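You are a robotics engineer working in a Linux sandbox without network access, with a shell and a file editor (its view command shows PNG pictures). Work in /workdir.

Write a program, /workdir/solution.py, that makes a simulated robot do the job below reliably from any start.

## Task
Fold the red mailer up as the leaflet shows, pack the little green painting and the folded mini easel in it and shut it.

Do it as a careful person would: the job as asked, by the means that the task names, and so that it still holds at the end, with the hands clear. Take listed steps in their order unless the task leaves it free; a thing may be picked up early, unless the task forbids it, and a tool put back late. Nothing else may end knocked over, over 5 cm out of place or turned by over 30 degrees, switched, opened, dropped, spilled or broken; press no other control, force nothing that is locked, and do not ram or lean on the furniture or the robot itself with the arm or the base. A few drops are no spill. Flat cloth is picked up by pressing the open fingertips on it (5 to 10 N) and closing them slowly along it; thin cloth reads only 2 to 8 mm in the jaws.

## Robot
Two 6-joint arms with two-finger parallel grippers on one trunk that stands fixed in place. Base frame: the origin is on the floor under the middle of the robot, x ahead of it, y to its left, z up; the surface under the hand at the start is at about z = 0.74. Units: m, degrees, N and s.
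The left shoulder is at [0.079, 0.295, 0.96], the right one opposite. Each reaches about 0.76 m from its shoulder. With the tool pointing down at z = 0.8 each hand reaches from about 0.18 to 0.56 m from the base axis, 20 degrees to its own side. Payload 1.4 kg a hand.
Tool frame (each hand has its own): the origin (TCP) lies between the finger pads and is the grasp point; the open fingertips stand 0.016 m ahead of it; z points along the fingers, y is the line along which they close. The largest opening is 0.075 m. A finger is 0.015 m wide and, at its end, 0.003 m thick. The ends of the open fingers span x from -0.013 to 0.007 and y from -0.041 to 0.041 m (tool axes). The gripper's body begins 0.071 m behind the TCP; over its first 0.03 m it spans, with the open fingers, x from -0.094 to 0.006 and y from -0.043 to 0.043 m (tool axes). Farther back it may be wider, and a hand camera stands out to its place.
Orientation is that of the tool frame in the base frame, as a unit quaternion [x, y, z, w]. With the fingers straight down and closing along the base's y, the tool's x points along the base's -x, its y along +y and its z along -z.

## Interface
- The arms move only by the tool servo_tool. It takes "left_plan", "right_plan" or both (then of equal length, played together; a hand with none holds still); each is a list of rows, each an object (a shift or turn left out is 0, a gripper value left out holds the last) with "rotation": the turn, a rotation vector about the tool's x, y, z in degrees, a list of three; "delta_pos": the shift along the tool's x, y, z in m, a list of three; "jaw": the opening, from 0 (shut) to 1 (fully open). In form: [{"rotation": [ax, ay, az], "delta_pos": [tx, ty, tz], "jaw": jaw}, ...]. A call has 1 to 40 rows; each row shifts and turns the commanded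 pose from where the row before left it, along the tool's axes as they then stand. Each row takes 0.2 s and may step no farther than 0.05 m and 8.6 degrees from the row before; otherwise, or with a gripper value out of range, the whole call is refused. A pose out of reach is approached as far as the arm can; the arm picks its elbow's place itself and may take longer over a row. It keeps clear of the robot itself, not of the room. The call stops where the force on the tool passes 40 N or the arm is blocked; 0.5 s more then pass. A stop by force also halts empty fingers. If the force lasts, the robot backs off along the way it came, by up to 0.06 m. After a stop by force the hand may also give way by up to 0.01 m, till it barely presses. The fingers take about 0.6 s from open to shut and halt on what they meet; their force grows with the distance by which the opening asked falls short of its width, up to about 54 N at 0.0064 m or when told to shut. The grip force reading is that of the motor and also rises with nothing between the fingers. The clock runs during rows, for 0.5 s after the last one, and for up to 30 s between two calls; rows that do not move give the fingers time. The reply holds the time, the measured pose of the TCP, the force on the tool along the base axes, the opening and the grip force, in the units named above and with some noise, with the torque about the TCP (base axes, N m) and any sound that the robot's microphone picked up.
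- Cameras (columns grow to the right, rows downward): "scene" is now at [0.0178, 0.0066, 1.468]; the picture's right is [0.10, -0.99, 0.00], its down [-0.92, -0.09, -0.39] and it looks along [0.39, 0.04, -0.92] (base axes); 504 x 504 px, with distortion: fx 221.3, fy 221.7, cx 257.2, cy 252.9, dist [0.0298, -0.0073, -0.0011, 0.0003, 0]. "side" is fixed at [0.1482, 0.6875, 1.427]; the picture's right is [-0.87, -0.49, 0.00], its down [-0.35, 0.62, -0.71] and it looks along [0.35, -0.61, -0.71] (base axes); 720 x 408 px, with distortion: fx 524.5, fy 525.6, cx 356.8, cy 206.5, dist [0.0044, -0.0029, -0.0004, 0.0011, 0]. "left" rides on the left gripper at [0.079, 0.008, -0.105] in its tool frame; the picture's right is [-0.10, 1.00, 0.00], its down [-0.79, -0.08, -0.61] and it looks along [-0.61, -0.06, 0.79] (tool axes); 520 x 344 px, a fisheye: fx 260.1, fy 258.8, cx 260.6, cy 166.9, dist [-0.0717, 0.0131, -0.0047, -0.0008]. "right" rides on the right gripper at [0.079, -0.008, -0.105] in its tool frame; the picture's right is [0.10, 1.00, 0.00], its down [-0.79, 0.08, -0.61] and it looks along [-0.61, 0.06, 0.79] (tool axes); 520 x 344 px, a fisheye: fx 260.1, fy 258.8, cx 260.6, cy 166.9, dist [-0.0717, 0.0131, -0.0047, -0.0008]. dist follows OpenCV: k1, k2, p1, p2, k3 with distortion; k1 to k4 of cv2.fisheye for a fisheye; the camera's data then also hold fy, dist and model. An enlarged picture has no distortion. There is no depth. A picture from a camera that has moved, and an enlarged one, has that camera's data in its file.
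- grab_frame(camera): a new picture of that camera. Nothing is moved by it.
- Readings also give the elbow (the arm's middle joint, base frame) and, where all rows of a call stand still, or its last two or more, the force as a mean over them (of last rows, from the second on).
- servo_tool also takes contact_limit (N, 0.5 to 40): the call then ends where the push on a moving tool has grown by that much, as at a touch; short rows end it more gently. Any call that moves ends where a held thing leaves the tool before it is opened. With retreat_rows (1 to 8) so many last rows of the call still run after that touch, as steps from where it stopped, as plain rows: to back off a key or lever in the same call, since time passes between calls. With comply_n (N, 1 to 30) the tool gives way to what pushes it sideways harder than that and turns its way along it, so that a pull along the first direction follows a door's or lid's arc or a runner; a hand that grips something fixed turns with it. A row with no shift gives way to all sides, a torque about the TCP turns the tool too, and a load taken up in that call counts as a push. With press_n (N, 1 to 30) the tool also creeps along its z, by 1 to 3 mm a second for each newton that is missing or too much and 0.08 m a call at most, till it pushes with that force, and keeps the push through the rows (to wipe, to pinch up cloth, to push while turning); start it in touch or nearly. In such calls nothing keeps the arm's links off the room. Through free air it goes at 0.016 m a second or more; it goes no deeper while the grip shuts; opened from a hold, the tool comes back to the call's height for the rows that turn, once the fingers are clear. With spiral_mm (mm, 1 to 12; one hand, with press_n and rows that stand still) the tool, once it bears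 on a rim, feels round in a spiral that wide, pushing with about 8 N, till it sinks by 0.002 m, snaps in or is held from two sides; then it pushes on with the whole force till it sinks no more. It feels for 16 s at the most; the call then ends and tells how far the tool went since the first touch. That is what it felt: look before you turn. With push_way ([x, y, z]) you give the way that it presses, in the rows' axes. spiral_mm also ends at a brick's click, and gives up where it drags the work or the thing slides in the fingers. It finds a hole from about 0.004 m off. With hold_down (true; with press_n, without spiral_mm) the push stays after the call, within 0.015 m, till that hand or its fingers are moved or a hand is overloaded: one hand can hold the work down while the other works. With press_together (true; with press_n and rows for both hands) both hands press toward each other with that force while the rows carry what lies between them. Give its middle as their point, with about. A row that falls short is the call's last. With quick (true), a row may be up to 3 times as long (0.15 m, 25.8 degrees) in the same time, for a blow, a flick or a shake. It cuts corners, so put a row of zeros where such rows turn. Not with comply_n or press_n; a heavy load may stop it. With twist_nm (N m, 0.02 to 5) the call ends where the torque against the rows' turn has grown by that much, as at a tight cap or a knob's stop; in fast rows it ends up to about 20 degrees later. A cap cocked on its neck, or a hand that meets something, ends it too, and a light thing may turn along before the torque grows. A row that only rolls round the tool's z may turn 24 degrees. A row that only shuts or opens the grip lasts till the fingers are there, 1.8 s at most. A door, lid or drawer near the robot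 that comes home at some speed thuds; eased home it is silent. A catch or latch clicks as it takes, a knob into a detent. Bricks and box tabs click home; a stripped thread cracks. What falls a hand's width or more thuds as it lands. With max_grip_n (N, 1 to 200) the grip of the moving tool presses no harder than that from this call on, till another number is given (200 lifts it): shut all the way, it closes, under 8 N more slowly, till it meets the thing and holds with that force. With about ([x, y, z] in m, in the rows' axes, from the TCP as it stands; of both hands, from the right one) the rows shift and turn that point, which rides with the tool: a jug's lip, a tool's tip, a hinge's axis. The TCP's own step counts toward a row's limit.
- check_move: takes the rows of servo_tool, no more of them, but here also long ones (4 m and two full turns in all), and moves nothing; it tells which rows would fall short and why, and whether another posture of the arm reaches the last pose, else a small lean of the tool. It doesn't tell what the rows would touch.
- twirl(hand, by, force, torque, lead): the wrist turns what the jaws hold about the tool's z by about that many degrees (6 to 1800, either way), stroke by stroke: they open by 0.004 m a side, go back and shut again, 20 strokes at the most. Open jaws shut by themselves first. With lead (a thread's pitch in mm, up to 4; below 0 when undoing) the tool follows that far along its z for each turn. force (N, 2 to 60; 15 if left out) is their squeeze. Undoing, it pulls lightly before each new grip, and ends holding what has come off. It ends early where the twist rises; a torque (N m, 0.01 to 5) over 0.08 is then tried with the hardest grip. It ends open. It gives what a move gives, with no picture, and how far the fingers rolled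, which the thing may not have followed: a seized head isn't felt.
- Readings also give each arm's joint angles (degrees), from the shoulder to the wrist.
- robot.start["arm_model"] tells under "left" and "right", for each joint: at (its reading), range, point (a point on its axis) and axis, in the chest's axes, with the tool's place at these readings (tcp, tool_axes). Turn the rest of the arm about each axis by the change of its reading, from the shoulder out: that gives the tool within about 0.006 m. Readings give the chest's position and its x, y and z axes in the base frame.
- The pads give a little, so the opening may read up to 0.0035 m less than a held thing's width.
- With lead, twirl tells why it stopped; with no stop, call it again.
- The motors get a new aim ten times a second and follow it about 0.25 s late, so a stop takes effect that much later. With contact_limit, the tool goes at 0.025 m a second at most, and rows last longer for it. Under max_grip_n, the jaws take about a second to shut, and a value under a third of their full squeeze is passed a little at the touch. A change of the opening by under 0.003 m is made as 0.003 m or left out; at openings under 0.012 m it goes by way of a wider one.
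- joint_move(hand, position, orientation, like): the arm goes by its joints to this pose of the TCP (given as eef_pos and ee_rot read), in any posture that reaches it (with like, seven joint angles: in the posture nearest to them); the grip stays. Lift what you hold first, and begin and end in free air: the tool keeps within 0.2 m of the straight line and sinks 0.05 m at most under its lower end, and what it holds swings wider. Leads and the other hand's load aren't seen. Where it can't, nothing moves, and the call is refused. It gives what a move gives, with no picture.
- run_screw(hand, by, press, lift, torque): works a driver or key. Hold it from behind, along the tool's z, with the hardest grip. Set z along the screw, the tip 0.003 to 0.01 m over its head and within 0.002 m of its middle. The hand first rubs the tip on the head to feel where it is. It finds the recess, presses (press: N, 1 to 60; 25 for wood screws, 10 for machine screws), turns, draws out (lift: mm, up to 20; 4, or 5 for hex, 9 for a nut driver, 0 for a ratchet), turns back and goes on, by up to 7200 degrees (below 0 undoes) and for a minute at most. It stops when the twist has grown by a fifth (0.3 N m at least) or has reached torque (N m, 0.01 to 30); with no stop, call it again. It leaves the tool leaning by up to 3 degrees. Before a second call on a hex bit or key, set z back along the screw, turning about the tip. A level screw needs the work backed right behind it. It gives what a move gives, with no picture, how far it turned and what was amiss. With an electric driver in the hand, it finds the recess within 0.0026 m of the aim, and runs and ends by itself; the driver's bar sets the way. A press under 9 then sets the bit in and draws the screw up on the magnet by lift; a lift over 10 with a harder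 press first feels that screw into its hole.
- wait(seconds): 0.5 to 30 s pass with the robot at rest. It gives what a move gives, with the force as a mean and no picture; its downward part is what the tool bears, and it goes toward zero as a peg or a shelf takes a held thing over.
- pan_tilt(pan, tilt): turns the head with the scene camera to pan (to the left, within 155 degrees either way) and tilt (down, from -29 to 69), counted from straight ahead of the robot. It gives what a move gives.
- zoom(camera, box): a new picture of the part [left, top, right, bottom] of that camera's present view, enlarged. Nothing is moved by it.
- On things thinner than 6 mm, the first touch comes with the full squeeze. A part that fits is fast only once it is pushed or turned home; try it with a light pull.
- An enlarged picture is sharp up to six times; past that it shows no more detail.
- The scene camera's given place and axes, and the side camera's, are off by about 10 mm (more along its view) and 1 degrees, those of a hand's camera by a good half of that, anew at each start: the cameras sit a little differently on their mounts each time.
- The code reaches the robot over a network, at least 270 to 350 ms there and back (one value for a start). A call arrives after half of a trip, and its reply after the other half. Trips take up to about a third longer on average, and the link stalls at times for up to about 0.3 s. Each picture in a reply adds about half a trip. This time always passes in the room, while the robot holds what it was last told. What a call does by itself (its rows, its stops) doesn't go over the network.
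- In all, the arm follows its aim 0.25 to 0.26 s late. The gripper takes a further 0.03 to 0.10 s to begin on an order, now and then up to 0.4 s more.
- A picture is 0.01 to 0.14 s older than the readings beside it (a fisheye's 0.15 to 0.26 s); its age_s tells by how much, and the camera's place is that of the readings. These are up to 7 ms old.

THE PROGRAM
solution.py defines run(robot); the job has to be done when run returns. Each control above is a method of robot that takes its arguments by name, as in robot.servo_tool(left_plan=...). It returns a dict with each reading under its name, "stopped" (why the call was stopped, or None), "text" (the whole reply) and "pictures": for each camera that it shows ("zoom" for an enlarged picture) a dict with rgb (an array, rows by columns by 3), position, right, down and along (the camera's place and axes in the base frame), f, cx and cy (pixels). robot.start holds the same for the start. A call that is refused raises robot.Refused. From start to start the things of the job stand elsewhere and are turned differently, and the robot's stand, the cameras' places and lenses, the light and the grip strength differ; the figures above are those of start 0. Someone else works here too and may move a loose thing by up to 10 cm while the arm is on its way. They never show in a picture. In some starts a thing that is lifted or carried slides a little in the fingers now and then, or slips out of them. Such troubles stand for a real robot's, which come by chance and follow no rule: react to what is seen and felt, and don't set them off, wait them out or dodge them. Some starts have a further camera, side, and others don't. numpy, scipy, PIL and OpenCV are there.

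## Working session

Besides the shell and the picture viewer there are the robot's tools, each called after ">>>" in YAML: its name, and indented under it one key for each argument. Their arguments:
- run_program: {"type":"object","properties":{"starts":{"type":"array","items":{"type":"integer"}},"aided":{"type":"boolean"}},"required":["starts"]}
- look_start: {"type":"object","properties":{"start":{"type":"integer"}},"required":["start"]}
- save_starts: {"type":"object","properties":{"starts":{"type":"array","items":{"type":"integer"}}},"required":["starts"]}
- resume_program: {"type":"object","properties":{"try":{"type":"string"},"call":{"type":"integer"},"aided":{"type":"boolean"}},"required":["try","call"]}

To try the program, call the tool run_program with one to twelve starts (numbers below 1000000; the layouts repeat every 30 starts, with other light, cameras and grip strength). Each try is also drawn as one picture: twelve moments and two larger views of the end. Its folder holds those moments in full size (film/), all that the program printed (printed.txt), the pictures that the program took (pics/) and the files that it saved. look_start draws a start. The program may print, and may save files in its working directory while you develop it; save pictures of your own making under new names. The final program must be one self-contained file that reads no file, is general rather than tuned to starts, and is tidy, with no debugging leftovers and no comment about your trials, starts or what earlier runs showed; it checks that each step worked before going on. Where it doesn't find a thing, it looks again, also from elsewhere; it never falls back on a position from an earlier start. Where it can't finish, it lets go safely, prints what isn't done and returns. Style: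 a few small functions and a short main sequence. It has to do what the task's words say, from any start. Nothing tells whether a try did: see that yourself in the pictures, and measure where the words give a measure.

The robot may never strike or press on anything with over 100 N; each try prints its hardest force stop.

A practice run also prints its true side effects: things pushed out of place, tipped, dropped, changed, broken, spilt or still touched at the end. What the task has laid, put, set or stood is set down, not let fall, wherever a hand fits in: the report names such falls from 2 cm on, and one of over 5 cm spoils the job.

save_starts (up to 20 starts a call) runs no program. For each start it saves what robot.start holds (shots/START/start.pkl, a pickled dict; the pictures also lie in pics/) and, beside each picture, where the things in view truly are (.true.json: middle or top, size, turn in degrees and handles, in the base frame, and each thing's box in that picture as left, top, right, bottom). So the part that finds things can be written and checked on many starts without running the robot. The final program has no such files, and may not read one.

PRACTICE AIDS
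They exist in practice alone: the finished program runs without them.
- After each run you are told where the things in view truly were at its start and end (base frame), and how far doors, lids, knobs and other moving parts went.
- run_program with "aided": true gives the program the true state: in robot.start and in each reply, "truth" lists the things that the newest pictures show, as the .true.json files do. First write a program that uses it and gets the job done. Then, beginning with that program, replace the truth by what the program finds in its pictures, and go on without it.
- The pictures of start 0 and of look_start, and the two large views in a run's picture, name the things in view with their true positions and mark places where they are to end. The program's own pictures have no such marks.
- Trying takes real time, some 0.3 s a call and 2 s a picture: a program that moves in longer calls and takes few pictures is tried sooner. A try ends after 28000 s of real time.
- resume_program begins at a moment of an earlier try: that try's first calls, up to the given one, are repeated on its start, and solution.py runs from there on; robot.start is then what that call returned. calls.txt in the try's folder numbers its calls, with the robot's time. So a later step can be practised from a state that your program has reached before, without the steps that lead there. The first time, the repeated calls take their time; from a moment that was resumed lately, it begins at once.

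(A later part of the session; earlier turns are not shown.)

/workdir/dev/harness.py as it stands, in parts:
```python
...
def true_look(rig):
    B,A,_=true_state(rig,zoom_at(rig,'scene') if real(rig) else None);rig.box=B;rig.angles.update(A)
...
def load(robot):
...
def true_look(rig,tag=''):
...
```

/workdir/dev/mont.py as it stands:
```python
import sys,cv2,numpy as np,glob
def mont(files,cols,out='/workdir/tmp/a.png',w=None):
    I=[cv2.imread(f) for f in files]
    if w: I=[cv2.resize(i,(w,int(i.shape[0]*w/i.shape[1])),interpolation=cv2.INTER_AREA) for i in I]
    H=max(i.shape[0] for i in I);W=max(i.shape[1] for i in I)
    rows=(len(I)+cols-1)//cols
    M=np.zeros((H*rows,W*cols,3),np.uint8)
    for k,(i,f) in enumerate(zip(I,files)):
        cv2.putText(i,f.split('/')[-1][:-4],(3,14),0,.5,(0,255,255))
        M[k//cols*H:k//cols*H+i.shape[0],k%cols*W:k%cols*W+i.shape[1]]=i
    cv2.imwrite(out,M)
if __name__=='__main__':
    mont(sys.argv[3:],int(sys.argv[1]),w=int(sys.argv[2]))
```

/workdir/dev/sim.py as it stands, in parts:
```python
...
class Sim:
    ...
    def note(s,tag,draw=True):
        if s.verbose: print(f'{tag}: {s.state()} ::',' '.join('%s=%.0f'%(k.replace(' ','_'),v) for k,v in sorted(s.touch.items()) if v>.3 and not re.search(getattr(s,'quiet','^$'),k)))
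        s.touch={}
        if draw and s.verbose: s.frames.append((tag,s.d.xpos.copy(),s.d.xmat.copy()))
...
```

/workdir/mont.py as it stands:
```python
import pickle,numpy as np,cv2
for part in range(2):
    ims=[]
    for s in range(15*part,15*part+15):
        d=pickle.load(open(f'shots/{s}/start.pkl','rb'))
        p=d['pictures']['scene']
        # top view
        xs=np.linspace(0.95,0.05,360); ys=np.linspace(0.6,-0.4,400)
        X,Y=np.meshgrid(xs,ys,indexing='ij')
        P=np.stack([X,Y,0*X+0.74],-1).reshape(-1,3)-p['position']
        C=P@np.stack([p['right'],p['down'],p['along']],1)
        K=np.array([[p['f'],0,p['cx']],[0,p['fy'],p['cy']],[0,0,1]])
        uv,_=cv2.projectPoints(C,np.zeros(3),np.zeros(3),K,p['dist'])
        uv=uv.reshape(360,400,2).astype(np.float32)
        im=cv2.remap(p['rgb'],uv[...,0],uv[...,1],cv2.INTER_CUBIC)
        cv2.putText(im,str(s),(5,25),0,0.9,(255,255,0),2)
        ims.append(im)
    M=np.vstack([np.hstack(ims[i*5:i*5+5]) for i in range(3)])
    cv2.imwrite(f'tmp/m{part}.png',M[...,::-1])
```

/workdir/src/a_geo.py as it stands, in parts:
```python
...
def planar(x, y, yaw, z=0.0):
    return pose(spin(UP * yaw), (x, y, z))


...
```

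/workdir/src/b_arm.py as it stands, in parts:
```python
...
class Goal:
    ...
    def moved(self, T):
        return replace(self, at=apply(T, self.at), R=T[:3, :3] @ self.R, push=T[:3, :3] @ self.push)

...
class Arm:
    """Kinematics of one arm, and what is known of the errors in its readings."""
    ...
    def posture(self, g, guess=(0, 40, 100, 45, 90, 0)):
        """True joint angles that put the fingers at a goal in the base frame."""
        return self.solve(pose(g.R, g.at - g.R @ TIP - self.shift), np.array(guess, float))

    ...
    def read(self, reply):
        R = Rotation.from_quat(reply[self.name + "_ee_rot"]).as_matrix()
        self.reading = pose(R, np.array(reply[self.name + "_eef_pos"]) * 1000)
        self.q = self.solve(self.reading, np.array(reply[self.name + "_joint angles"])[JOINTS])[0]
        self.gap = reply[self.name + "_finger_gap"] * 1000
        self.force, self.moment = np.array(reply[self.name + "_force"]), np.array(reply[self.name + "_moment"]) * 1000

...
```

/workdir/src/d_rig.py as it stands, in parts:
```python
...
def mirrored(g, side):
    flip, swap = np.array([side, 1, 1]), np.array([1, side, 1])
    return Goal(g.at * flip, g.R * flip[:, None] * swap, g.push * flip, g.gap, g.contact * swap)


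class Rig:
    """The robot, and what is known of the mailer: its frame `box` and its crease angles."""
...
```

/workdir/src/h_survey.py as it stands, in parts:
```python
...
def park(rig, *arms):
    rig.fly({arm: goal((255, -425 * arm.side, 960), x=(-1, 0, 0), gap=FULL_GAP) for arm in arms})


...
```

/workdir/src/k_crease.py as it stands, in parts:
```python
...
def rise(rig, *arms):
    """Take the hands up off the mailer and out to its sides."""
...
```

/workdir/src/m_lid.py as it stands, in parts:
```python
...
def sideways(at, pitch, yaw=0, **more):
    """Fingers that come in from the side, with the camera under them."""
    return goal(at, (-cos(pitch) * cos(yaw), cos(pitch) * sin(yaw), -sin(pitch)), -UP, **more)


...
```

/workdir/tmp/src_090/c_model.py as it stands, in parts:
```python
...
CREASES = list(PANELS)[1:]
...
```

```bash
cd /workdir && ls runs | tail -20; cat runs/098*/printed.txt | head -60; echo ------; cat runs/095*/printed.txt | head -80; grep -n "def crease_flap" -A22 runs/092_start38/solution.py; grep -n "def shut_lid" -A30 runs/092_start38/solution.py
```

```text
089_start5
090_start5
091_start31
091_start34
091_start35
091_start40
091_start44
091_start47
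092_start33
092_start38
092_start40
092_start42
092_start44
092_start51
093_start42
094_start38
095_start38
096_start42
097_start42
098_start38
shut_lid
#33 shut_lid -2 -1 y-1    lfe:103/90 | g 56 3 f 2 3
#34 let_go_lid -4 2 y-1    | g 5 75 f 17 9
#35 let_go_lid 0 4 y1  lbe=88  ERR -1 3 y0 t2 | g 75 5 f 11 17
#36 let_go_lid 0 -50 y-22 * flap=126  flap:126/8 | g 35 75 f 13 15
Trying again: the left hand cannot reach [393. 117. 853.].
#37 attempt -0 0 y0  flap=11  | g 75 75 f 2 3
#38 shut_lid 0 0 y-0    | g 75 75 f 1 2
FAILED the left hand cannot reach [459. 102. 867.]
------
shut_lid
#33 shut_lid -2 -1 y-1    lfe:103/90 | g 56 3 f 2 3
#34 shut_lid -5 1 y-1    ERR -2 2 y0 t2 | g 5 75 f 17 10
#35 shut_lid 1 3 y1    ERR -1 2 y0 t2 lfe:102/90 | g 74 4 f 14 15
   . front=90 back=90 rw=103 rt=89 lfe=90 lbe=90 lw=172 lo=90 lt=84 li=95 | R[-4 2 3] f[2 -4 -1] g57.5 L[-3 -1 2] f[4 0 12] g4.5
   . lid=4 flap=111 | R[-7 4 3] f[0 -4 4] g57.7 L[-3 -2 2] f[5 -1 12] g4.5
   .  | R[-4 0 2] f[1 -3 2] g34.3 L[-3 1 2] f[2 -3 12] g4.5
   . flap=108 | R[-7 -1 5] f[-2 4 5] g34.4 L[-4 0 2] f[4 -2 12] g4.5
   handed lw=104 | R[-6 -3 5] f[-1 1 3] g34.3 L[-2 3 0] f[0 -3 0] g74.5
   . back=91 lid=8 | R[-2 -7 1] f[-1 3 4] g34.3 L[24 -11 -33] f[1 0 1] g35.5
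   . lid=17 flap=116 | R[-3 -7 1] f[-1 1 5] g34.2 L[24 -11 -33] f[0 0 0] g35.5
   . lid=26 | R[-4 -5 3] f[-1 0 6] g37.6 L[24 -11 -33] f[-1 0 0] g35.5
   . lid=39 | R[-6 -1 4] f[-1 0 4] g38.0 L[24 -12 -33] f[1 -1 2] g35.5
   . lid=51 | R[-4 5 4] f[-1 3 2] g40.5 L[24 -12 -34] f[0 -1 1] g35.5
   . lid=60 flap=111 | R[-3 8 5] f[-2 2 0] g40.6 L[24 -12 -34] f[1 0 0] g35.5
   . lid=71 | R[1 6 2] f[1 0 4] g40.5 L[24 -12 -34] f[0 -1 0] g35.5
   . flap=102 | R[0 3 -2] f[2 -2 3] g62.2 L[24 -12 -34] f[1 0 0] g35.5
   . lid=92 flap=88 rfe=90 | R[6 -3 -6] f[4 -3 18] g61.8 L[-1 0 -1] f[0 1 -2] g35.5
#36 check_shut 13 3 y0  rfe=98 rbe=96 rw=90 lbe=96 lw=90  rw:90/103 lfe:102/90 lw:90/103 | g 62 36 f 19 13
   . ro=90 ri=90 | R[-1 0 -1] f[0 0 1] g74.2 L[-1 -1 0] f[0 -3 0] g35.5
lid 107.17
1364:def crease_flap(rig, arm):
1365-    def at(angle, force=7, off=2):
1366-        point, inward = outside("flap", (25, 268), off, flap=angle)
1367-        return sideways(point, 40, 5, push=force * inward)
1368-
1369-    rig.travel({arm: at(0, 0, 15).backed(60)})
1370-    rig.go(arm, at(0, 0, 15), at(0, 0), *map(at, range(10, 91, 10)))
1371-    rig.go(arm, at(70, 3), at(45, 0), at(45, 0, 20).backed(60), pace=20)
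1372-    rise(rig, arm)
1373-
1374-
1375-def hold_top(rig, arm):
1376-    """Bear on the top of a side wall, clear of the lid's way."""
1377-    g = sideways((85, -24, 62), 30, gap=36, point=(6, 0, 0))
1378-    rig.travel({arm: g.backed(40).raised(30)})
1379-    rig.go(arm, g.raised(10), g, pace=8)
1380-    rig.press(arm, g, 22)
1381-
1382-
1383-def guide(rig, arm, *goals):
1384-    """Go through the goals one by one, making up for how far the fingers trailed at the last."""
1385-    lead = np.zeros(3)
1386-    for g in goals:
1423:def shut_lid(rig):
1424-    left, right = rig.left, rig.right
1425-    rise(rig, left, right)
1426-    look(rig)
1427-    hold_lid(rig, left)
1428-    crease_wing(rig, right)
1429-    let_go_lid(rig, left)
1430-    look(rig)
1431-    crease_wing(rig, left)
1432-    let_go_wing(rig, right)
1433-    note(rig, 'wings', 'scene')
1434-    crease_flap(rig, right)
1435-    confirm(rig, {"flap": 52}, 0.5)
1436-    hold_top(rig, right)
1437-    let_go_wing(rig, left)
1438-    note(rig, 'ready', 'scene')
1439-    tuck(rig, left)
1440-    check_shut(rig)
1441-
1442-
1443-def check_shut(rig):
1444-    """Look from above that nothing sticks out, and from the side that the lid stays down."""
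1445-    rig.angles.update(lid=90, flap=90)
1446-    confirm(rig, {"flap": 90, "left wing": 90, "right wing": 90})
1447-    rig.travel({rig.right: sideways((200, 0, 110), 40, gap=FULL_GAP)})
1448-    rig.go(rig.right, rig.aim(rig.right), rest=2)
1449-    rig.angles["lid"] = scan_crease(rig.hand_view(rig.right), rig.box, rig.angles, "lid")
1450-    log('lid', rig.angles["lid"])
1451-    require(rig.angles["lid"] > 83, "the lid does not stay shut")
1452-
1453-
```

```bash
cd /workdir && ls runs/098_start38 runs/098_start38/pics runs/098_start38/film | head -80; tail -45 runs/098_start38/calls.txt | cut -c1-260
```

```text
runs/098_start38:
calls.txt
film
film.png
look_33.pkl
look_34.pkl
look_35.pkl
look_36.pkl
look_37.pkl
look_38.pkl
pics
printed.txt
saved.txt
solution.py

runs/098_start38/film:
00_1079s.png
01_1079s.png
02_1079s.png
03_1138s.png
04_1138s.png
05_1138s.png
06_1138s.png
07_1138s.png
08_1138s.png
09_1172s.png
10_1172s.png
11_1172s.png

runs/098_start38/pics:
529_zoom.json
529_zoom.png
539_zoom.json
539_zoom.png
545_zoom.json
545_zoom.png
555_zoom.json
555_zoom.png
556_zoom.json
556_zoom.png
557_zoom.json
557_zoom.png
563_zoom.json
563_zoom.png
566_zoom.json
566_zoom.png
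463 1075.3 s servo_tool
464 1076.6 s servo_tool
465 1078.9 s servo_tool
466 1080.2 s wait
467 1081.6 s wait
468 1082.6 s servo_tool
469 1083.7 s servo_tool
470 1087.8 s servo_tool
471 1088.1 s zoom
472 1094.6 s servo_tool
473 1096.8 s servo_tool
474 1099.2 s servo_tool
475 1100.5 s servo_tool
476 1106.2 s servo_tool
477 1113.5 s servo_tool
478 1114.8 s servo_tool
479 1116.9 s servo_tool
480 1118.7 s servo_tool
481 1119.1 s zoom
482 1122.4 s servo_tool
483 1129.7 s servo_tool
484 1130.9 s servo_tool
485 1132.8 s servo_tool
486 1134.7 s servo_tool
487 1135.0 s zoom
488 1138.0 s servo_tool
489 1140.0 s servo_tool
490 1145.1 s servo_tool
491 1146.4 s servo_tool
492 1147.6 s servo_tool
493 1148.9 s servo_tool
494 1150.8 s servo_tool
495 1152.6 s servo_tool
496 1152.9 s zoom
497 1153.7 s zoom
498 1154.3 s zoom
499 1155.9 s servo_tool
500 1157.0 s servo_tool
501 1160.0 s servo_tool
502 1165.7 s servo_tool
503 1166.8 s joint_move
504 1167.2 s zoom
505 1169.3 s wait
506 1171.8 s servo_tool
507 1172.1 s zoom
```

```bash
cd /workdir && python3 dev/mont.py 3 600 runs/098_start38/pics/539_zoom.png runs/098_start38/pics/545_zoom.png runs/098_start38/pics/555_zoom.png runs/098_start38/film/03_1138s.png runs/098_start38/film/09_1172s.png runs/098_start38/pics/566_zoom.png
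```

```text
(no output)
```

View /workdir/tmp/a.png

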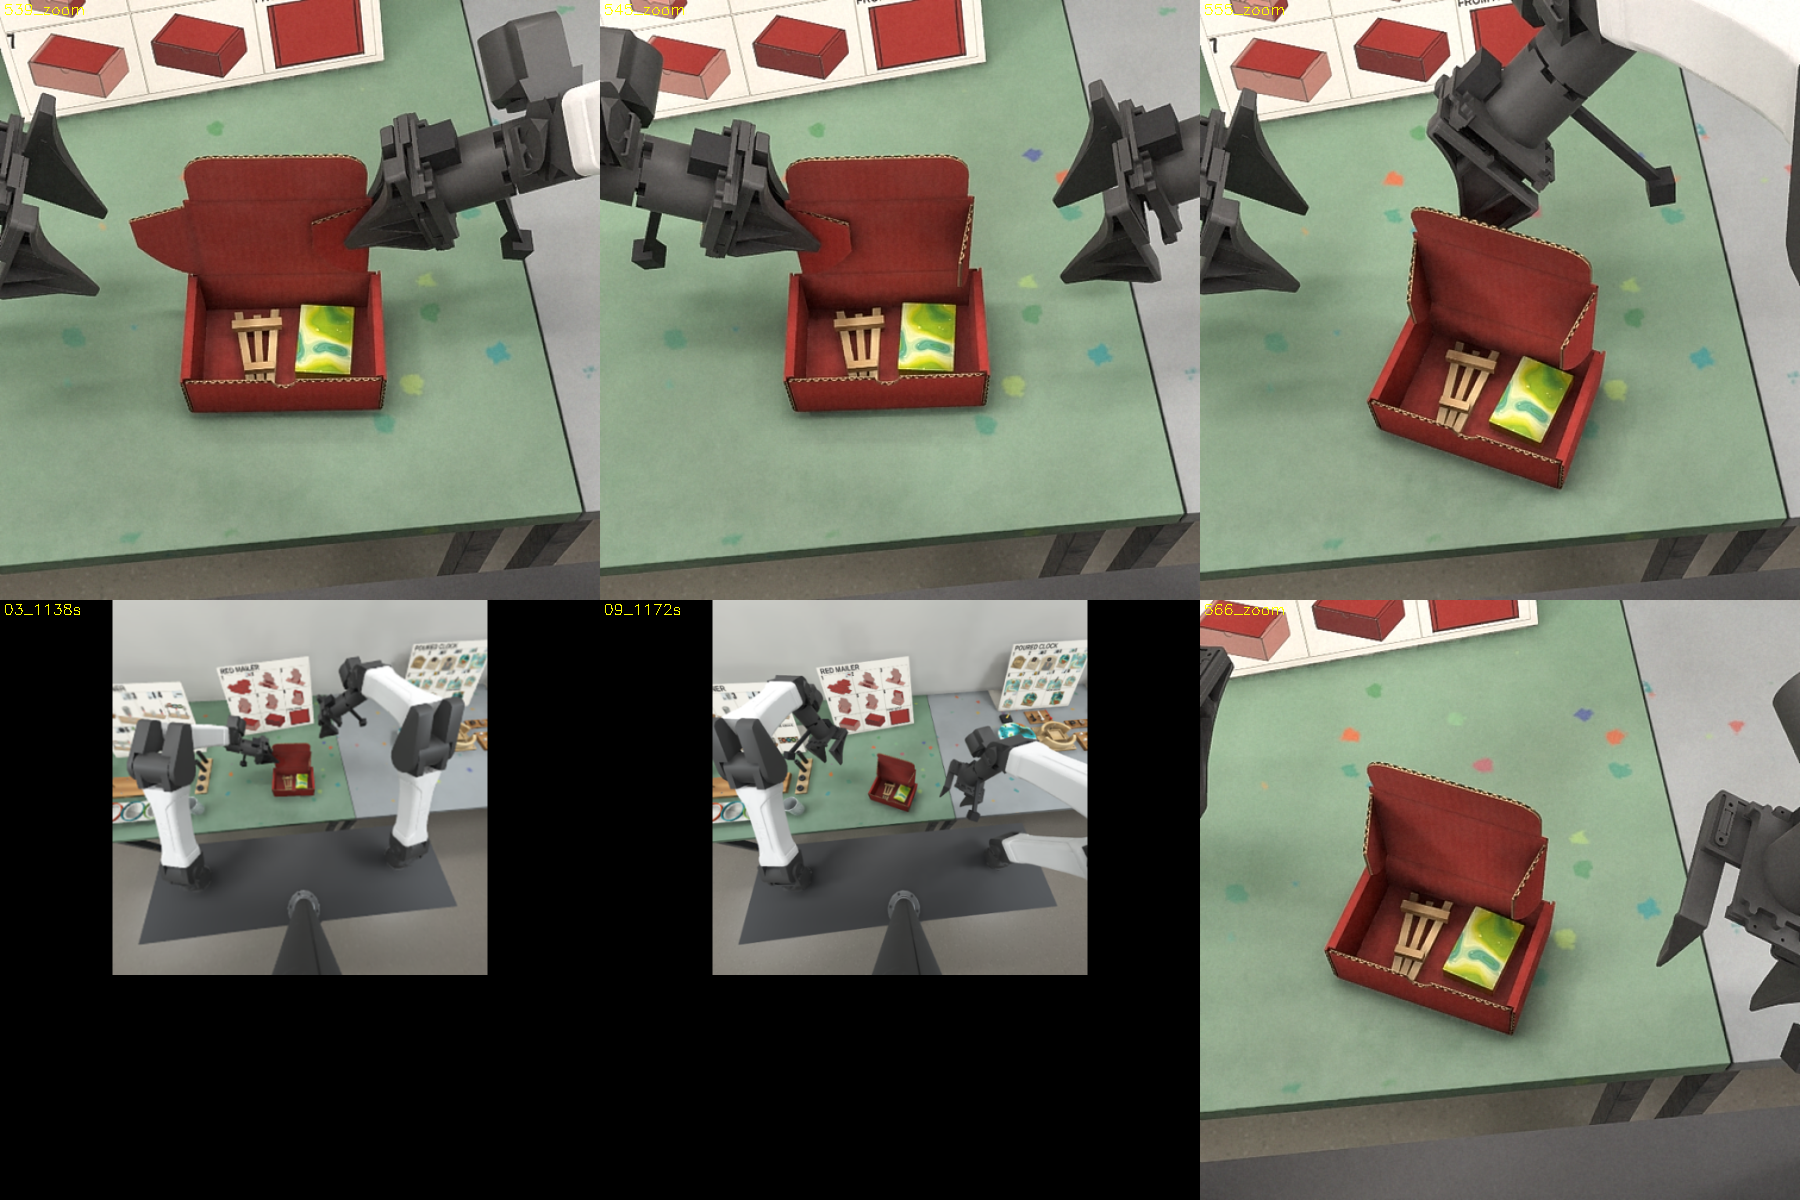

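```bash
cd /workdir && cat tmp/k.py; cat dev/sim.py | head -80; grep -n "shut_lid\|wings\|ready" runs/092_start38/printed.txt
```

```text
exec(open('dev/v.py').read())
exec(open('dev/kin.py').read())
require=lambda *a:0;ELBOW,ARMS=42,15
log=note=look=lambda *a,**k:0
scan_crease=Rig.hand_view=lambda *a:90
def confirm(rig,e,*a): rig.angles.update(e)
def keep_in_reach(rig,*a): rise(rig,*rig.arms)
ALL=lambda L,R:[(crease_ear,a,e) for a in (R,L) for e in (1,-1)]+[(curl_side,L),(curl_side,R),(crease_wall,R,1),(crease_wall,R,-1),(crease_wall,R,1),(crease_wall,R,-1),(fold_first_side,),(fold_second_side,),(shut_lid,),(shut_lid,),(let_go,)]
def check(box,seq=ALL,below=0):
    s=Sim();rig=Rig(s);s.attach(rig);L,R=rig.left,rig.right;rig.box=planar(*box,740)
    park(rig,L,R);rise(rig,L,R)
    for f,*a in seq(L,R):
        s.step=f.__name__+(str(a[1]) if len(a)==2 and type(a[1])==int else '')
        try: f(rig,*a)
        except Failed as e: print(s.step,e);s.attach(rig)
    return s.report(below)
if len(sys.argv)>1:
    for b in eval(sys.argv[1]): print(b,check(b))
"""Own rough physics model with the robot's interface."""
import re, mujoco, pickle, numpy as np, cv2, copy, collections
from scipy.spatial import ConvexHull
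import glob
for f in sorted(glob.glob('/workdir/src/*.py'))+['/workdir/dev/harness.py']: exec(compile(open(f).read(),f,'exec'))
np.set_printoptions(precision=1,suppress=True,linewidth=200)
def S(a): return ' '.join('%.6g'%x for x in np.ravel(a))
LIMIT={'front':95,'back':95,'lid':120,'flap':175,'ear':172,'wing':175,'outer':95,'top':100,'inner':125}
LEN={'front':170,'back':170,'lid':155,'flap':145,'ear':54,'wing':101,'outer':113,'top':107,'inner':107}
def finger_parts():
    sec=lambda z,t,x0:[(x,y,z) for x in (x0,6) for y in (0,t)]
    L=[(16,.8,-4.5),(15,1.8,-6),(-14,6.5,-35),(-33,14,-54),(-46,21,-76),(-52,22,-94),(-68,22,-94)]
    return [np.array(sum((sec(*L[i]) for i in ii),[]),float) for ii in ((0,1,2),(2,3),(3,4),(4,5,6))]
class Sim:
    class Refused(Exception): pass
    def __init__(s,box=(380,0,-90),angles={},seed=0,err=0.,my=1.0,mu=.9,items=True,verbose=True):
        rng=np.random.default_rng(seed);s.verbose=verbose
        st=pickle.load(open('/workdir/shots/14/start.pkl','rb'));s.st=st
        s.arms={h:Arm(h,st) for h in ('left','right')};s.meshes={}
        def mesh(name,V,attr,col):
            V=np.array(V,float);s.meshes[name]=(V,ConvexHull(V).simplices,col);return f'<geom name="{name}" type="mesh" mesh="{name}" {attr}/>'
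        def cyl(a,b,r):
            R=axes(np.subtract(b,a),[.3,.5,.1]);t=np.arange(0,360,36);c=np.c_[cos(t),sin(t),0*t]@R.T*r;return np.vstack([c+a,c+b])
        def cub(lo,hi): return [(x,y,z) for x in (lo[0],hi[0]) for y in (lo[1],hi[1]) for z in (lo[2],hi[2])]
        X='';act='';eq=''
        for h,a in s.arms.items():
            bit=2 if h=='left' else 4;c=f'contype="{bit}" conaffinity="{9+6-bit}" priority="1" friction="{mu}" mass="0.02"'
            H=h[0].upper();off=rng.normal(size=3)*err*[1,1,.5]
            X+=f'<body pos="{S(off/1000)}" gravcomp="1">'
            for i in range(6):
                k=np.degrees(STIFFNESS[i])/1000
                X+=f'<body gravcomp="1"><inertial pos="{S(a.points[i]/1000)}" mass=".2" diaginertia="1e-3 1e-3 1e-3"/><joint name="{h}{i}" pos="{S(a.points[i]/1000)}" axis="{S(a.axes[i])}" damping="{k*.06}" armature="{k*.0005}" frictionloss="{k*np.radians(FRICTION_LAG[i]+.04)*rng.uniform(1-.2*err,1+.2*err)}"/>'
                act+=f'<position joint="{h}{i}" kp="{k*(1-.1*(err>0))}"/>'
                if i in (1,2,3,4): X+=mesh(f'{H}.link{i}',cyl(a.points[i],a.points[i+1],32),c,(200,200,200) if i<3 else (80,80,80))
            T=a.tool;q=Rotation.from_matrix(T[:3,:3]).as_quat()[[3,0,1,2]]
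            X+=f'<body name="{h}" gravcomp="1" pos="{S(T[:3,3]/1000)}" quat="{S(q)}">'
            g=(90,90,90);y=8*-a.side
            X+=mesh(H+'.plate',cub((-94,-40,-90),(6,40,-68)),c,g)+mesh(H+'.motor',cyl((-44,0,-90),(-44,0,-195),29),c,g)+mesh(H+'.stalk',cub((-20,-7,-128),(80,7,-114)),c,g)+mesh(H+'.cam',cub((72,y-14,-132),(104,y+14,-100)),c,g)
            for k,n in ((1,'a'),(-1,'b')):
                X+=f'<body gravcomp="1"><joint name="{h}{n}" type="slide" axis="0 {k} 0" range="0 .0375" damping="400" armature="5"/>'+''.join(mesh(f'{H}.{n}{i}',V*[1,k,1],c,(60,70,110) if k>0 else (70,70,70)) for i,V in enumerate(finger_parts()))+'</body>'
            act+=f'<position joint="{h}a" kp="34000" forcerange="-108 108"/>';eq+=f'<joint joint1="{h}a" joint2="{h}b" solref=".004 1" solimp=".99 .999 .001"/>'
            X+='</body>'*8
        def panel(n):
            p=PANELS[n];o=p.outline.copy()
            if n=='base': o=o*[87/88.2,1]
            x=mesh(n,np.vstack([np.c_[o,np.full(len(o),z)] for z in (.05,CARD-.05)]),'contype="8" conaffinity="9" density="160" friction=".4"',(215,70,60))
            if p.parent:
                x=f'<body name="{n}"><joint name="{n}" pos="{S(np.r_[p.pivot,CARD/2]/1000)}" axis="{p.outward[1]} {-p.outward[0]} 0" range="0 {LIMIT[n.split()[-1]]}" damping="{LEN[n.split()[-1]]*3e-5}" armature="2e-5" stiffness="1" solreflimit=".004 1"/>'+x
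            return x+''.join(panel(c) for c in PANELS if PANELS[c].parent==n)+'</body>'
        X+=f'<body name="base" pos="{box[0]/1000} {box[1]/1000} .74" euler="0 0 {box[2]}"><freejoint name="box"/>'+panel('base')
        for side,k in (('right',1),('left',-1)): eq+=f'<connect name="{side}" body1="{side} inner" body2="base" anchor="{k*.213} 0 .0014" active="false" solref=".01 1"/>'
        if items:
            for n,sz,p in (('painting',(26,37.5,8.5),(.33,-.33)),('easel',(24,45,9),(.5,-.33))):
                X+=f'<body name="{n}" pos="{S(p)} {.74+sz[2]/1000}"><freejoint/>'+mesh(n,cub(-np.array(sz),sz),'contype="8" conaffinity="9" mass=".025" friction=".5"',(150,190,60))+'</body>'
        xml=f'''<mujoco><option timestep=".002" integrator="implicitfast" cone="elliptic" impratio="10" noslip_iterations="3"><flag multiccd="enable"/></option><default><geom solref=".004 1" solimp=".99 .999 .001"/></default>
        <asset>{''.join(f'<mesh name="{n}" vertex="{S(v[0]/1000)}"/>' for n,v in s.meshes.items())}</asset>
        <worldbody><geom name="table" type="plane" size="1 1 1" pos="0 0 .74" friction=".4"/>{X}</worldbody><actuator>{act}</actuator><equality>{eq}</equality></mujoco>'''
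        s.m=m=mujoco.MjModel.from_xml_string(xml);s.d=d=mujoco.MjData(m)
        i=m.joint('box').dofadr[0];m.dof_armature[i:i+6]=[.1]*3+[3e-4]*3;mujoco.mj_setConst(m,d)
        for side,k in (('right',1),('left',-1)): m.eq(side).data[3:6]=[k*.0814,0,.0014]
        s.jid=np.array([m.joint(n).id for n in CREASES]);s.qa=m.jnt_qposadr[s.jid]
        s.My=np.array([LEN[n.split()[-1]]*(1.15 if ' ' in n else 2.) for n in CREASES])*1e-3*my;s.rest=np.array([angles.get(n,0.) for n in CREASES],float);d.qpos[s.qa]=np.radians(s.rest)
        s.cmd={h:a.chain(a.zero)[0] for h,a in s.arms.items()};s.qc={h:a.zero.copy() for h,a in s.arms.items()};s.jaw={h:1. for h in s.arms}
        for i,h in enumerate(s.arms):
            d.ctrl[7*i+6]=.0375
            for n in 'ab': d.joint(h+n).qpos=.0375
        s.touch={};s.frames=[];s.sounds=[];s.creases();mujoco.mj_forward(m,d);s.start=dict(st,**s.reply())
    def creases(s):
        th=np.degrees(s.d.qpos[s.qa]);r=np.maximum(s.rest,(th-11.5)/1.72)
        s.rest=r=np.minimum(r,(th+6.9)/(1-.6*.77))
        s.m.jnt_stiffness[s.jid]=s.My/np.radians(11.5+.77*r);s.m.qpos_spring[s.qa]=np.radians(r)
    def body(s,n): b=s.d.body(n);return pose(b.xmat.reshape(3,3),b.xpos*1000)
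    def angles(s): return dict(zip(CREASES,np.degrees(s.d.qpos[s.qa])))
    def advance(s,T,target=None):
        d,m=s.d,s.m;a=d.ctrl.copy();n=int(round(T/.01));f=np.zeros(6)
        for i in range(n):
            if target is not None: d.ctrl[:]=a+(target-a)*(i+1)/n
            s.creases();mujoco.mj_step(m,d,5)
            if i%5==4:
                acc=collections.defaultdict(float)
31:#33 shut_lid -2 -1 y-1    lfe:103/90 | g 56 3 f 10 1
32:#34 shut_lid -4 2 y-1    ERR -0 3 y0 t3 rw:101/172 lt:97/84 | g 5 30 f 19 8
33:   wings back=87 lid=5 rw=103 lw=172 li=95 | R[-1 6 1] f[-1 0 -3] g74.9 L[-3 -1 4] f[3 0 13] g4.9
34:#35 shut_lid 2 1 y1  flap=49  lw:103/172 lt:96/84 | g 0 5 f 14 16
35:   ready front=90 back=89 lw=104 | R[2 -1 -6] f[0 -1 16] g36.0 L[-2 2 -1] f[0 0 -2] g74.8
```

```bash
cd /workdir && sed -n 80,146p dev/sim.py; ls -t tmp/*.py | head -12; cat dev/kin.py
```

```text
                acc=collections.defaultdict(float)
                for j,(g1,g2) in enumerate(d.contact.geom):
                    if m.geom_priority[g1] or m.geom_priority[g2]:
                        mujoco.mj_contactForce(m,d,j,f);acc['|'.join(sorted([m.geom(g1).name,m.geom(g2).name]))]+=np.linalg.norm(f[:3])
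                for k,v in acc.items(): s.touch[k]=max(s.touch.get(k,0),v)
                for side,k in (('right',1),('left',-1)):
                    e=m.eq(side).id
                    if not d.eq_active[e] and np.linalg.norm(apply(inverse(s.body('base'))@s.body(side+' inner'),[k*213,0,1.4])-[k*81.4,0,1.4])<2: d.eq_active[e]=1;s.sounds.append('click')
    def reply(s):
        r={'t':s.d.time,'stopped':None,'text':' '.join(s.sounds)};s.sounds=[]
        for h,a in s.arms.items():
            q=a.zero+np.degrees([s.d.joint(f'{h}{i}').qpos[0] for i in range(6)]);T,A,P=a.chain(q)
            J=np.vstack([np.cross(A,T[:3,3]-P).T/1000,A.T]);i=7*(h=='right')
            r.update({h+'_eef_pos':T[:3,3]/1000,h+'_ee_rot':Rotation.from_matrix(T[:3,:3]).as_quat(),h+'_joint angles':np.insert(q,2,0),h+'_finger_gap':2*s.d.joint(h+'a').qpos[0],h+'_force':-np.linalg.lstsq(J.T,s.d.actuator_force[i:i+6],rcond=1e-3)[0][:3],h+'_moment':-np.linalg.lstsq(J.T,s.d.actuator_force[i:i+6],rcond=1e-3)[0][3:]})
        return r
    def wait(s,seconds): s.advance(seconds);return s.reply()
    def joint_move(s,hand,position,orientation,like=None):
        s.cmd[hand]=pose(Rotation.from_quat(orientation).as_matrix(),np.array(position)*1000);return s.wait(.3)
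    def gap(s):
        t=np.linspace(0,1,9)[:,None];r=np.repeat([62,62,50,50],9);B=[]
        for h,a in s.arms.items():
            P=a.chain(s.qc[h])[2];B.append(np.vstack([P[i]*(1-t)+P[i+1]*t for i in (1,2,3,4)]))
        return (np.linalg.norm(B[0][:,None]-B[1][None],axis=2)-r[:,None]-r[None]).min()
    def servo_tool(s,left_plan=None,right_plan=None,max_grip_n=None):
        plans={h:p for h,p in (('left',left_plan),('right',right_plan)) if p}
        for k in range(max(map(len,plans.values()))):
            c=s.d.ctrl.copy()
            for h,p in plans.items():
                r=dict({'delta_pos':[0,0,0],'rotation':[0,0,0]},**p[k]);a=s.arms[h];i=7*(h=='right');only='rotation' not in p[k]
                if max_grip_n: s.m.actuator_forcerange[i+6]=np.array([-2,2])*min(54,max_grip_n)
                assert np.linalg.norm(r['delta_pos'])<=.05 and np.linalg.norm(r['rotation'])<=8.6,r
                s.cmd[h]=s.cmd[h]@pose(spin(r['rotation']),np.array(r['delta_pos'])*1000);s.qc[h],ok=a.solve(s.cmd[h],s.qc[h])
                mg=np.minimum(s.qc[h]-a.limits[0],a.limits[1]-s.qc[h])
                if mg.min()<6: key=f'!{h}J{mg.argmin()+1}';s.touch[key]=max(s.touch.get(key,0),6-mg.min())
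                c[i:i+6]=np.radians(s.qc[h]-a.zero);c[i+6]=r['jaw']*.0375-.003*(r['jaw']==0)
            g=s.gap()
            if g<10: s.touch['!arms']=max(s.touch.get('!arms',0),10-g)
            s.advance(.8 if only else .2,c)
        s.advance(.3);return s.reply()
    def state(s):
        B=s.body('base');sh=lambda n:''.join(w[0] for w in n.split()) if ' ' in n else n
        return 'box %.0f %.0f %.0f y%.0f t%.0f '%(*B[:2,3],B[2,3]-740,np.degrees(np.arctan2(B[1,0],B[0,0])),np.degrees(np.arccos(min(1,B[2,2]))))+' '.join('%s=%.0f'%(sh(n),a) for n,a in s.angles().items() if abs(a)>2)
    def note(s,tag,draw=True):
        if s.verbose: print(f'{tag}: {s.state()} ::',' '.join('%s=%.0f'%(k.replace(' ','_'),v) for k,v in sorted(s.touch.items()) if v>.3 and not re.search(getattr(s,'quiet','^$'),k)))
        s.touch={}
        if draw and s.verbose: s.frames.append((tag,s.d.xpos.copy(),s.d.xmat.copy()))
    def draw(s,fr,eye,at,W=440,H=340,f=900):
        tag,xp,xm=fr;R=axes(np.subtract(at,eye),np.cross(np.subtract(at,eye),UP));C=inverse(pose(R,eye))
        img=np.full((H,W,3),(150,185,155),'u1');Z=np.zeros((H,W))
        for n,(V,F,col) in s.meshes.items():
            b=s.m.geom(n).bodyid[0];P=apply(C@pose(xm[b].reshape(3,3),xp[b]*1000),V)
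            if n[2:] in('link1','link2') or P[:,2].min()<30: continue
            uv=P[:,:2]/P[:,2:]*f+[W/2,H/2]
            for t in F:
                lo=np.maximum(uv[t].min(0).astype(int),0);hi=np.minimum(uv[t].max(0).astype(int)+2,[W,H])
                if (hi<=lo).any(): continue
                N=unit(np.cross(P[t[1]]-P[t[0]],P[t[2]]-P[t[0]]));dd=N@P[t[0]]
                if abs(dd)<1: continue
                mk=np.zeros((hi-lo)[::-1],'u1');cv2.fillConvexPoly(mk,((uv[t]-lo)*16).astype('i4'),1,shift=4)
                yy,xx=np.mgrid[lo[1]:hi[1],lo[0]:hi[0]];iz=np.minimum(((xx-W/2)/f*N[0]+(yy-H/2)/f*N[1]+N[2])/dd,1/P[t,2].min())
                z=Z[lo[1]:hi[1],lo[0]:hi[0]];k=(mk>0)&(iz>z);z[k]=iz[k]
                img[lo[1]:hi[1],lo[0]:hi[0]][k]=np.clip(np.array(col)*(.7+.45*np.sign(dd)*(N@unit([.5,.7,.5])))*(1+.08*(len(n)%3-1)),0,255)
        cv2.putText(img,tag,(4,14),0,.5,(0,0,0));return img
    def film(s,pick=None,eye=(-450,-250,420),at=(0,0,40),cols=4,W=380,H=290,f=620):
        fr=s.frames if pick is None else [s.frames[i] for i in pick] if not isinstance(pick,slice) else s.frames[pick]
        c=fr[0][1][s.m.body('base').id]*1000;im=[s.draw(x,c+eye,c+at,W,H,f) for x in fr];im+=[im[0]*0]*(-len(im)%cols)
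        cv2.imwrite('/workdir/tmp/a.png',np.vstack([np.hstack(im[i:i+cols]) for i in range(0,len(im),cols)])[...,::-1])
tmp/t.py
tmp/k.py
tmp/x.py
tmp/k2.py
tmp/p.py
tmp/l.py
tmp/t2.py
tmp/sw.py
tmp/y.py
tmp/q.py
tmp/q2.py
tmp/steps.py
class Sim:
    """kinematics only: records margins of the commanded path"""
    class Refused(Exception): pass
    def __init__(s):
        s.start=pickle.load(open('/workdir/shots/14/start.pkl','rb'));s.M={};s.step=''
    def attach(s,rig):
        s.rig=rig;s.cmd={a.name:a.command for a in rig.arms};s.q={a.name:a.solve(a.command,a.aimed)[0] for a in rig.arms}
    def put(s,k,v,at=None):
        k=s.step,k
        if v<s.M.get(k,(1e9,))[0]: s.M[k]=v,at
    def reply(s):
        r={'stopped':None,'text':''}
        for a in s.rig.arms:
            q=a.aimed-a.offsets;T=a.chain(q)[0];h=a.name
            r.update({h+'_eef_pos':T[:3,3]/1000,h+'_ee_rot':Rotation.from_matrix(T[:3,:3]).as_quat(),h+'_joint angles':np.insert(q,2,0),h+'_finger_gap':a.goal.gap/1000,h+'_force':np.zeros(3),h+'_moment':np.zeros(3)})
        return r
    def wait(s,**k): return s.reply()
    joint_move=wait
    def servo_tool(s,left_plan=None,right_plan=None,**k):
        t=np.linspace(0,1,9)[:,None];r=np.repeat([62,62,50,50],9);P=dict(left=left_plan,right=right_plan);at=None
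        for i in range(len(left_plan or right_plan)):
            for a in s.rig.arms:
                h=a.name
                if not P[h] or 'rotation' not in P[h][i]: continue
                w=P[h][i];s.cmd[h]=s.cmd[h]@pose(spin(w['rotation']),np.array(w['delta_pos'])*1000);q0=s.q[h];q=s.q[h]=a.solve(s.cmd[h],s.q[h])[0]
                at=tuple(int(x) for x in apply(inverse(s.rig.box)@s.cmd[h],TIP));m=np.abs(q-a.limits).min(0)
                s.put(h[0]+'J%d'%(JOINTS[m.argmin()]+1),m.min()-4,at);s.put(h[0]+'elbow',q[2]-ELBOW,at)
                s.put(h[0]+'stand',np.linalg.norm(((s.cmd[h]@a.mount)[[0,2],3]-STAND_EDGE).clip(0))-75,at)
                s.put(h[0]+'row',min(8.3-np.linalg.norm(w['rotation']),49-1000*np.linalg.norm(w['delta_pos']),25-np.abs(q-q0).max()),at)
            Q=[np.vstack([p[i]*(1-t)+p[i+1]*t for i in (1,2,3,4)]) for p in [a.chain(s.q[a.name])[2] for a in s.rig.arms]]
            s.put('arms',(np.linalg.norm(Q[0][:,None]-Q[1][None],axis=2)-r[:,None]-r[None]).min()-ARMS,at)
        return s.reply()
    def report(s,below=0): return ' '.join('%s.%s=%.0f%s'%(*k,v[0],str(v[1]).replace(' ','')) for k,v in s.M.items() if v[0]<below)
ELBOW,ARMS=37,5
```

```bash
cd /workdir && cat tmp/l.py; cat dev/v.py; cat > tmp/x.py <<'E'
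exec(open('dev/v.py').read())
st=pickle.load(open('shots/14/start.pkl','rb'))
for x in (380,412):
  B=planar(x,10,-91,740)
  for h in ('left','right'):
    a=Arm(h,st)
    for z,u in ((102,56),(125,62),(140,66)):
      print(x,h,z,[(p,int(a.posture(mirrored(sideways((u,54,z),p),a.side).moved(B))[0][3]),int(a.posture(mirrored(sideways((u,54,z),p),a.side).moved(B))[0][4])) for p in (15,20,25,30,35)])
print(a.limits)
E
python3 tmp/x.py; nproc
```

```text
exec(open('dev/v.py').read())
def short(n): return ''.join(w[0] for w in n.split()) if ' ' in n else n
ims=[]
EXP=[{'right front ear':91},{'left front ear':91},{'right back ear':91},{'left back ear':91},{'left inner':12},{'back':35},{'front':44},{'right inner':12},{'front':88},{},{'back':91},{'back':91,'front':88}]
for k in sys.argv[1:]:
  A=dict(FLAT)
  for i,f in enumerate(sorted(glob.glob(f'runs/070_start{k}/look_*.pkl'))[:12]):
    tag,vv,before,(B,T,tilt),*_=pickle.load(open(f,'rb'));v=View.__new__(View);vars(v).update(vv);v.rgb=v.rgb.astype('f4')
    t=time.time();sh,box,A=measure_mailer(v,before[0],{**A,**EXP[i]},EXP[i]);D=inverse(B)@box
    print(k,tag,'%.2f %.1fs'%(sh,time.time()-t),D[:2,3],'%.1f'%yaw_of(D),' '.join('%s=%.0f/%.0f'%(short(n),A[n],T[n]) for n in CREASES if n in EXP[i] or abs(A[n]-T[n])>4))
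    if i in(3,7,9,11): ims.append(cv2.resize(overlay(v,box,A),(500,500)))
show(ims[:8],4)
import pickle,json,glob,sys,time,re
for f in sorted(glob.glob('/workdir/src/*.py')): exec(compile(open(f).read(),f,'exec'))
np.set_printoptions(precision=1,suppress=True,linewidth=200)
def shot(k):
    st=pickle.load(open(f'/workdir/shots/{k}/start.pkl','rb'));T={}
    for f in glob.glob(f'/workdir/shots/{k}/pics/*.true.json'):
        t=json.load(open(f));t=t.get('things',t) if isinstance(t,dict) else t
        T.update({x['name']:x for x in t})
    return st,T
def show(ims,cols,out='/workdir/tmp/a.png'):
    ims=[np.clip(i,0,255).astype('u1') for i in ims];ims+=[ims[0]*0]*(-len(ims)%cols)
    cv2.imwrite(out,np.vstack([np.hstack(ims[i:i+cols]) for i in range(0,len(ims),cols)])[...,::-1])
def label(im,t):
    im=np.ascontiguousarray(np.clip(im,0,255).astype('u1'));cv2.putText(im,str(t),(3,14),0,.5,(0,0,255),1);return im
def pic(f):
    d=json.load(open(f[:-4]+'.json'));d=d.get('camera',d) if isinstance(d.get('camera'),dict) else d;d['rgb']=cv2.imread(f)[...,::-1];return d
def overlay(v,box,angles,k=1):
    im=cv2.resize(v.rgb,None,fx=k,fy=k).clip(0,255).astype('u1')
    for T,p in zip(panel_poses(box,angles),PANELS.values()):
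        o=np.vstack([np.linspace(a,b,6) for a,b in panel_sides(p)])
        cv2.polylines(im,[np.int32(((v.pixels(apply(T,np.insert(o,2,1.4,1)))+.5)*k-.5)*16)],True,(0,255,255),1,cv2.LINE_AA,4)
    return im
FLAT=dict.fromkeys(CREASES,0.)
def sub(f,a,b):
    s=open(f).read();assert a in s,(f,a);open(f,'w').write(s.replace(a,b))
def old_rig(k,t):
    class R: start=shot(k%30)[0]
    rig=Rig(R);rig.nominal={a.name:a.mount for a in rig.arms}
    S=pickle.load(open(sorted(glob.glob(f'/workdir/tmp/s2_{t}_*'))[-1],'rb'));vars(rig).update(S[0])
    for a,v in zip(rig.arms,S[1]): vars(a).update(v)
    return rig
def hand_pic(rig,f):
    a=rig.right if 'right' in f else rig.left;v=View(pic(f))
    q=a.solve(v.pose@inverse(rig.nominal[a.name]),np.array((0,40,100,45,90,0.)))[0];v.pose=a.true_pose(q)@a.mount;return v
def cut(f,a,b,new):
    s=open(f).read();i=s.index(a);j=s.index(b,i) if b else len(s);open(f,'w').write(s[:i]+new+s[j:])
380 left 102 [(15, -1, 17), (20, 6, 22), (25, 13, 27), (30, 18, 32), (35, 22, 37)]
380 left 125 [(15, 5, 17), (20, 13, 22), (25, 19, 27), (30, 24, 32), (35, 28, 37)]
380 left 140 [(15, 10, 16), (20, 18, 21), (25, 23, 27), (30, 28, 32), (35, 32, 37)]
380 right 102 [(15, -16, 20), (20, -5, 25), (25, 3, 29), (30, 10, 34), (35, 16, 39)]
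380 right 125 [(15, -9, 20), (20, 1, 24), (25, 9, 29), (30, 15, 34), (35, 21, 39)]
380 right 140 [(15, -5, 19), (20, 5, 24), (25, 13, 29), (30, 19, 34), (35, 25, 39)]
412 left 102 [(15, 5, 17), (20, 13, 22), (25, 19, 27), (30, 24, 32), (35, 28, 37)]
412 left 125 [(15, 12, 16), (20, 19, 21), (25, 25, 26), (30, 29, 32), (35, 33, 37)]
412 left 140 [(15, 17, 16), (20, 24, 21), (25, 29, 26), (30, 33, 31), (35, 37, 37)]
412 right 102 [(15, -9, 19), (20, 1, 24), (25, 9, 29), (30, 16, 34), (35, 21, 39)]
412 right 125 [(15, -3, 19), (20, 7, 24), (25, 15, 28), (30, 21, 33), (35, 27, 38)]
412 right 140 [(15, 0, 19), (20, 11, 23), (25, 18, 28), (30, 25, 33), (35, 30, 38)]
[[-148.  -88.    2.  -88.    2. -118.]
 [ 173.  118.  175.   88.  178.  118.]]
2
```

```bash
cd /workdir && cat > tmp/f.py <<'E'
import sys
exec(open('dev/sim.py').read())
def look(rig,e=()): true_look(rig)
def check_shut(rig): pass
def mk(seed=0,err=0,my=1.,verbose=True,box=(395,10,-91),**ang):
    A={n:90. for n in CREASES if n.split()[-1] not in('lid','flap','wing')};A.update({k.replace('_',' '):v for k,v in ang.items()})
    s=Sim(box,A,seed,err,my,items=False,verbose=verbose);rig=Rig(s);look(rig);park(rig,*rig.arms);rise(rig,*rig.arms);return s,rig
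def trace(rig):
    p=rig.play
    def g(*a,**k): p(*a,**k);note(rig,sys._getframe(2).f_code.co_name+'*')
    rig.play=g
if __name__=='__main__' and len(sys.argv)>1: exec(sys.argv[1])
E
time python3 tmp/f.py "
s,rig=mk(right_wing=103,left_wing=103);L,R=rig.left,rig.right
pinch_wing(rig,L);note(rig,'p*')
first=by_flap(0,0,20);rig.travel({R:first.shifted(130*U)});rig.go(R,first,pace=30)
for a in np.linspace(0,116,10): rig.go(R,by_flap(a,5));note(rig,'%d*'%a)
s.film(eye=(60,-600,150),at=(30,0,110))
" | sed 's/front=.*back=/back=/; s/r[fb]e=9. //g; s/l[fb]e=9. //g; s/[lr][oti]=[89]. //g'
```

```text
   >> click clickTraceback (most recent call last):
  File "/workdir/tmp/f.py", line 12, in <module>
    if __name__=='__main__' and len(sys.argv)>1: exec(sys.argv[1])
                                                 ~~~~^^^^^^^^^^^^^
  File "<string>", line 3, in <module>
  File "/workdir/src/m_lid.py", line 36, in pinch_wing
    require(4 < arm.gap < 9, f"the {arm.name} wing is not folded onto the lid")
    ~~~~~~~^^^^^^^^^^^^^^^^^^^^^^^^^^^^^^^^^^^^^^^^^^^^^^^^^^^^^^^^^^^^^^^^^^^^
  File "/workdir/src/a_geo.py", line 27, in require
    raise Failed(complaint)
Failed: the left wing is not folded onto the lid

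real	0m1.326s
user	0m1.362s
sys	0m0.084s
```

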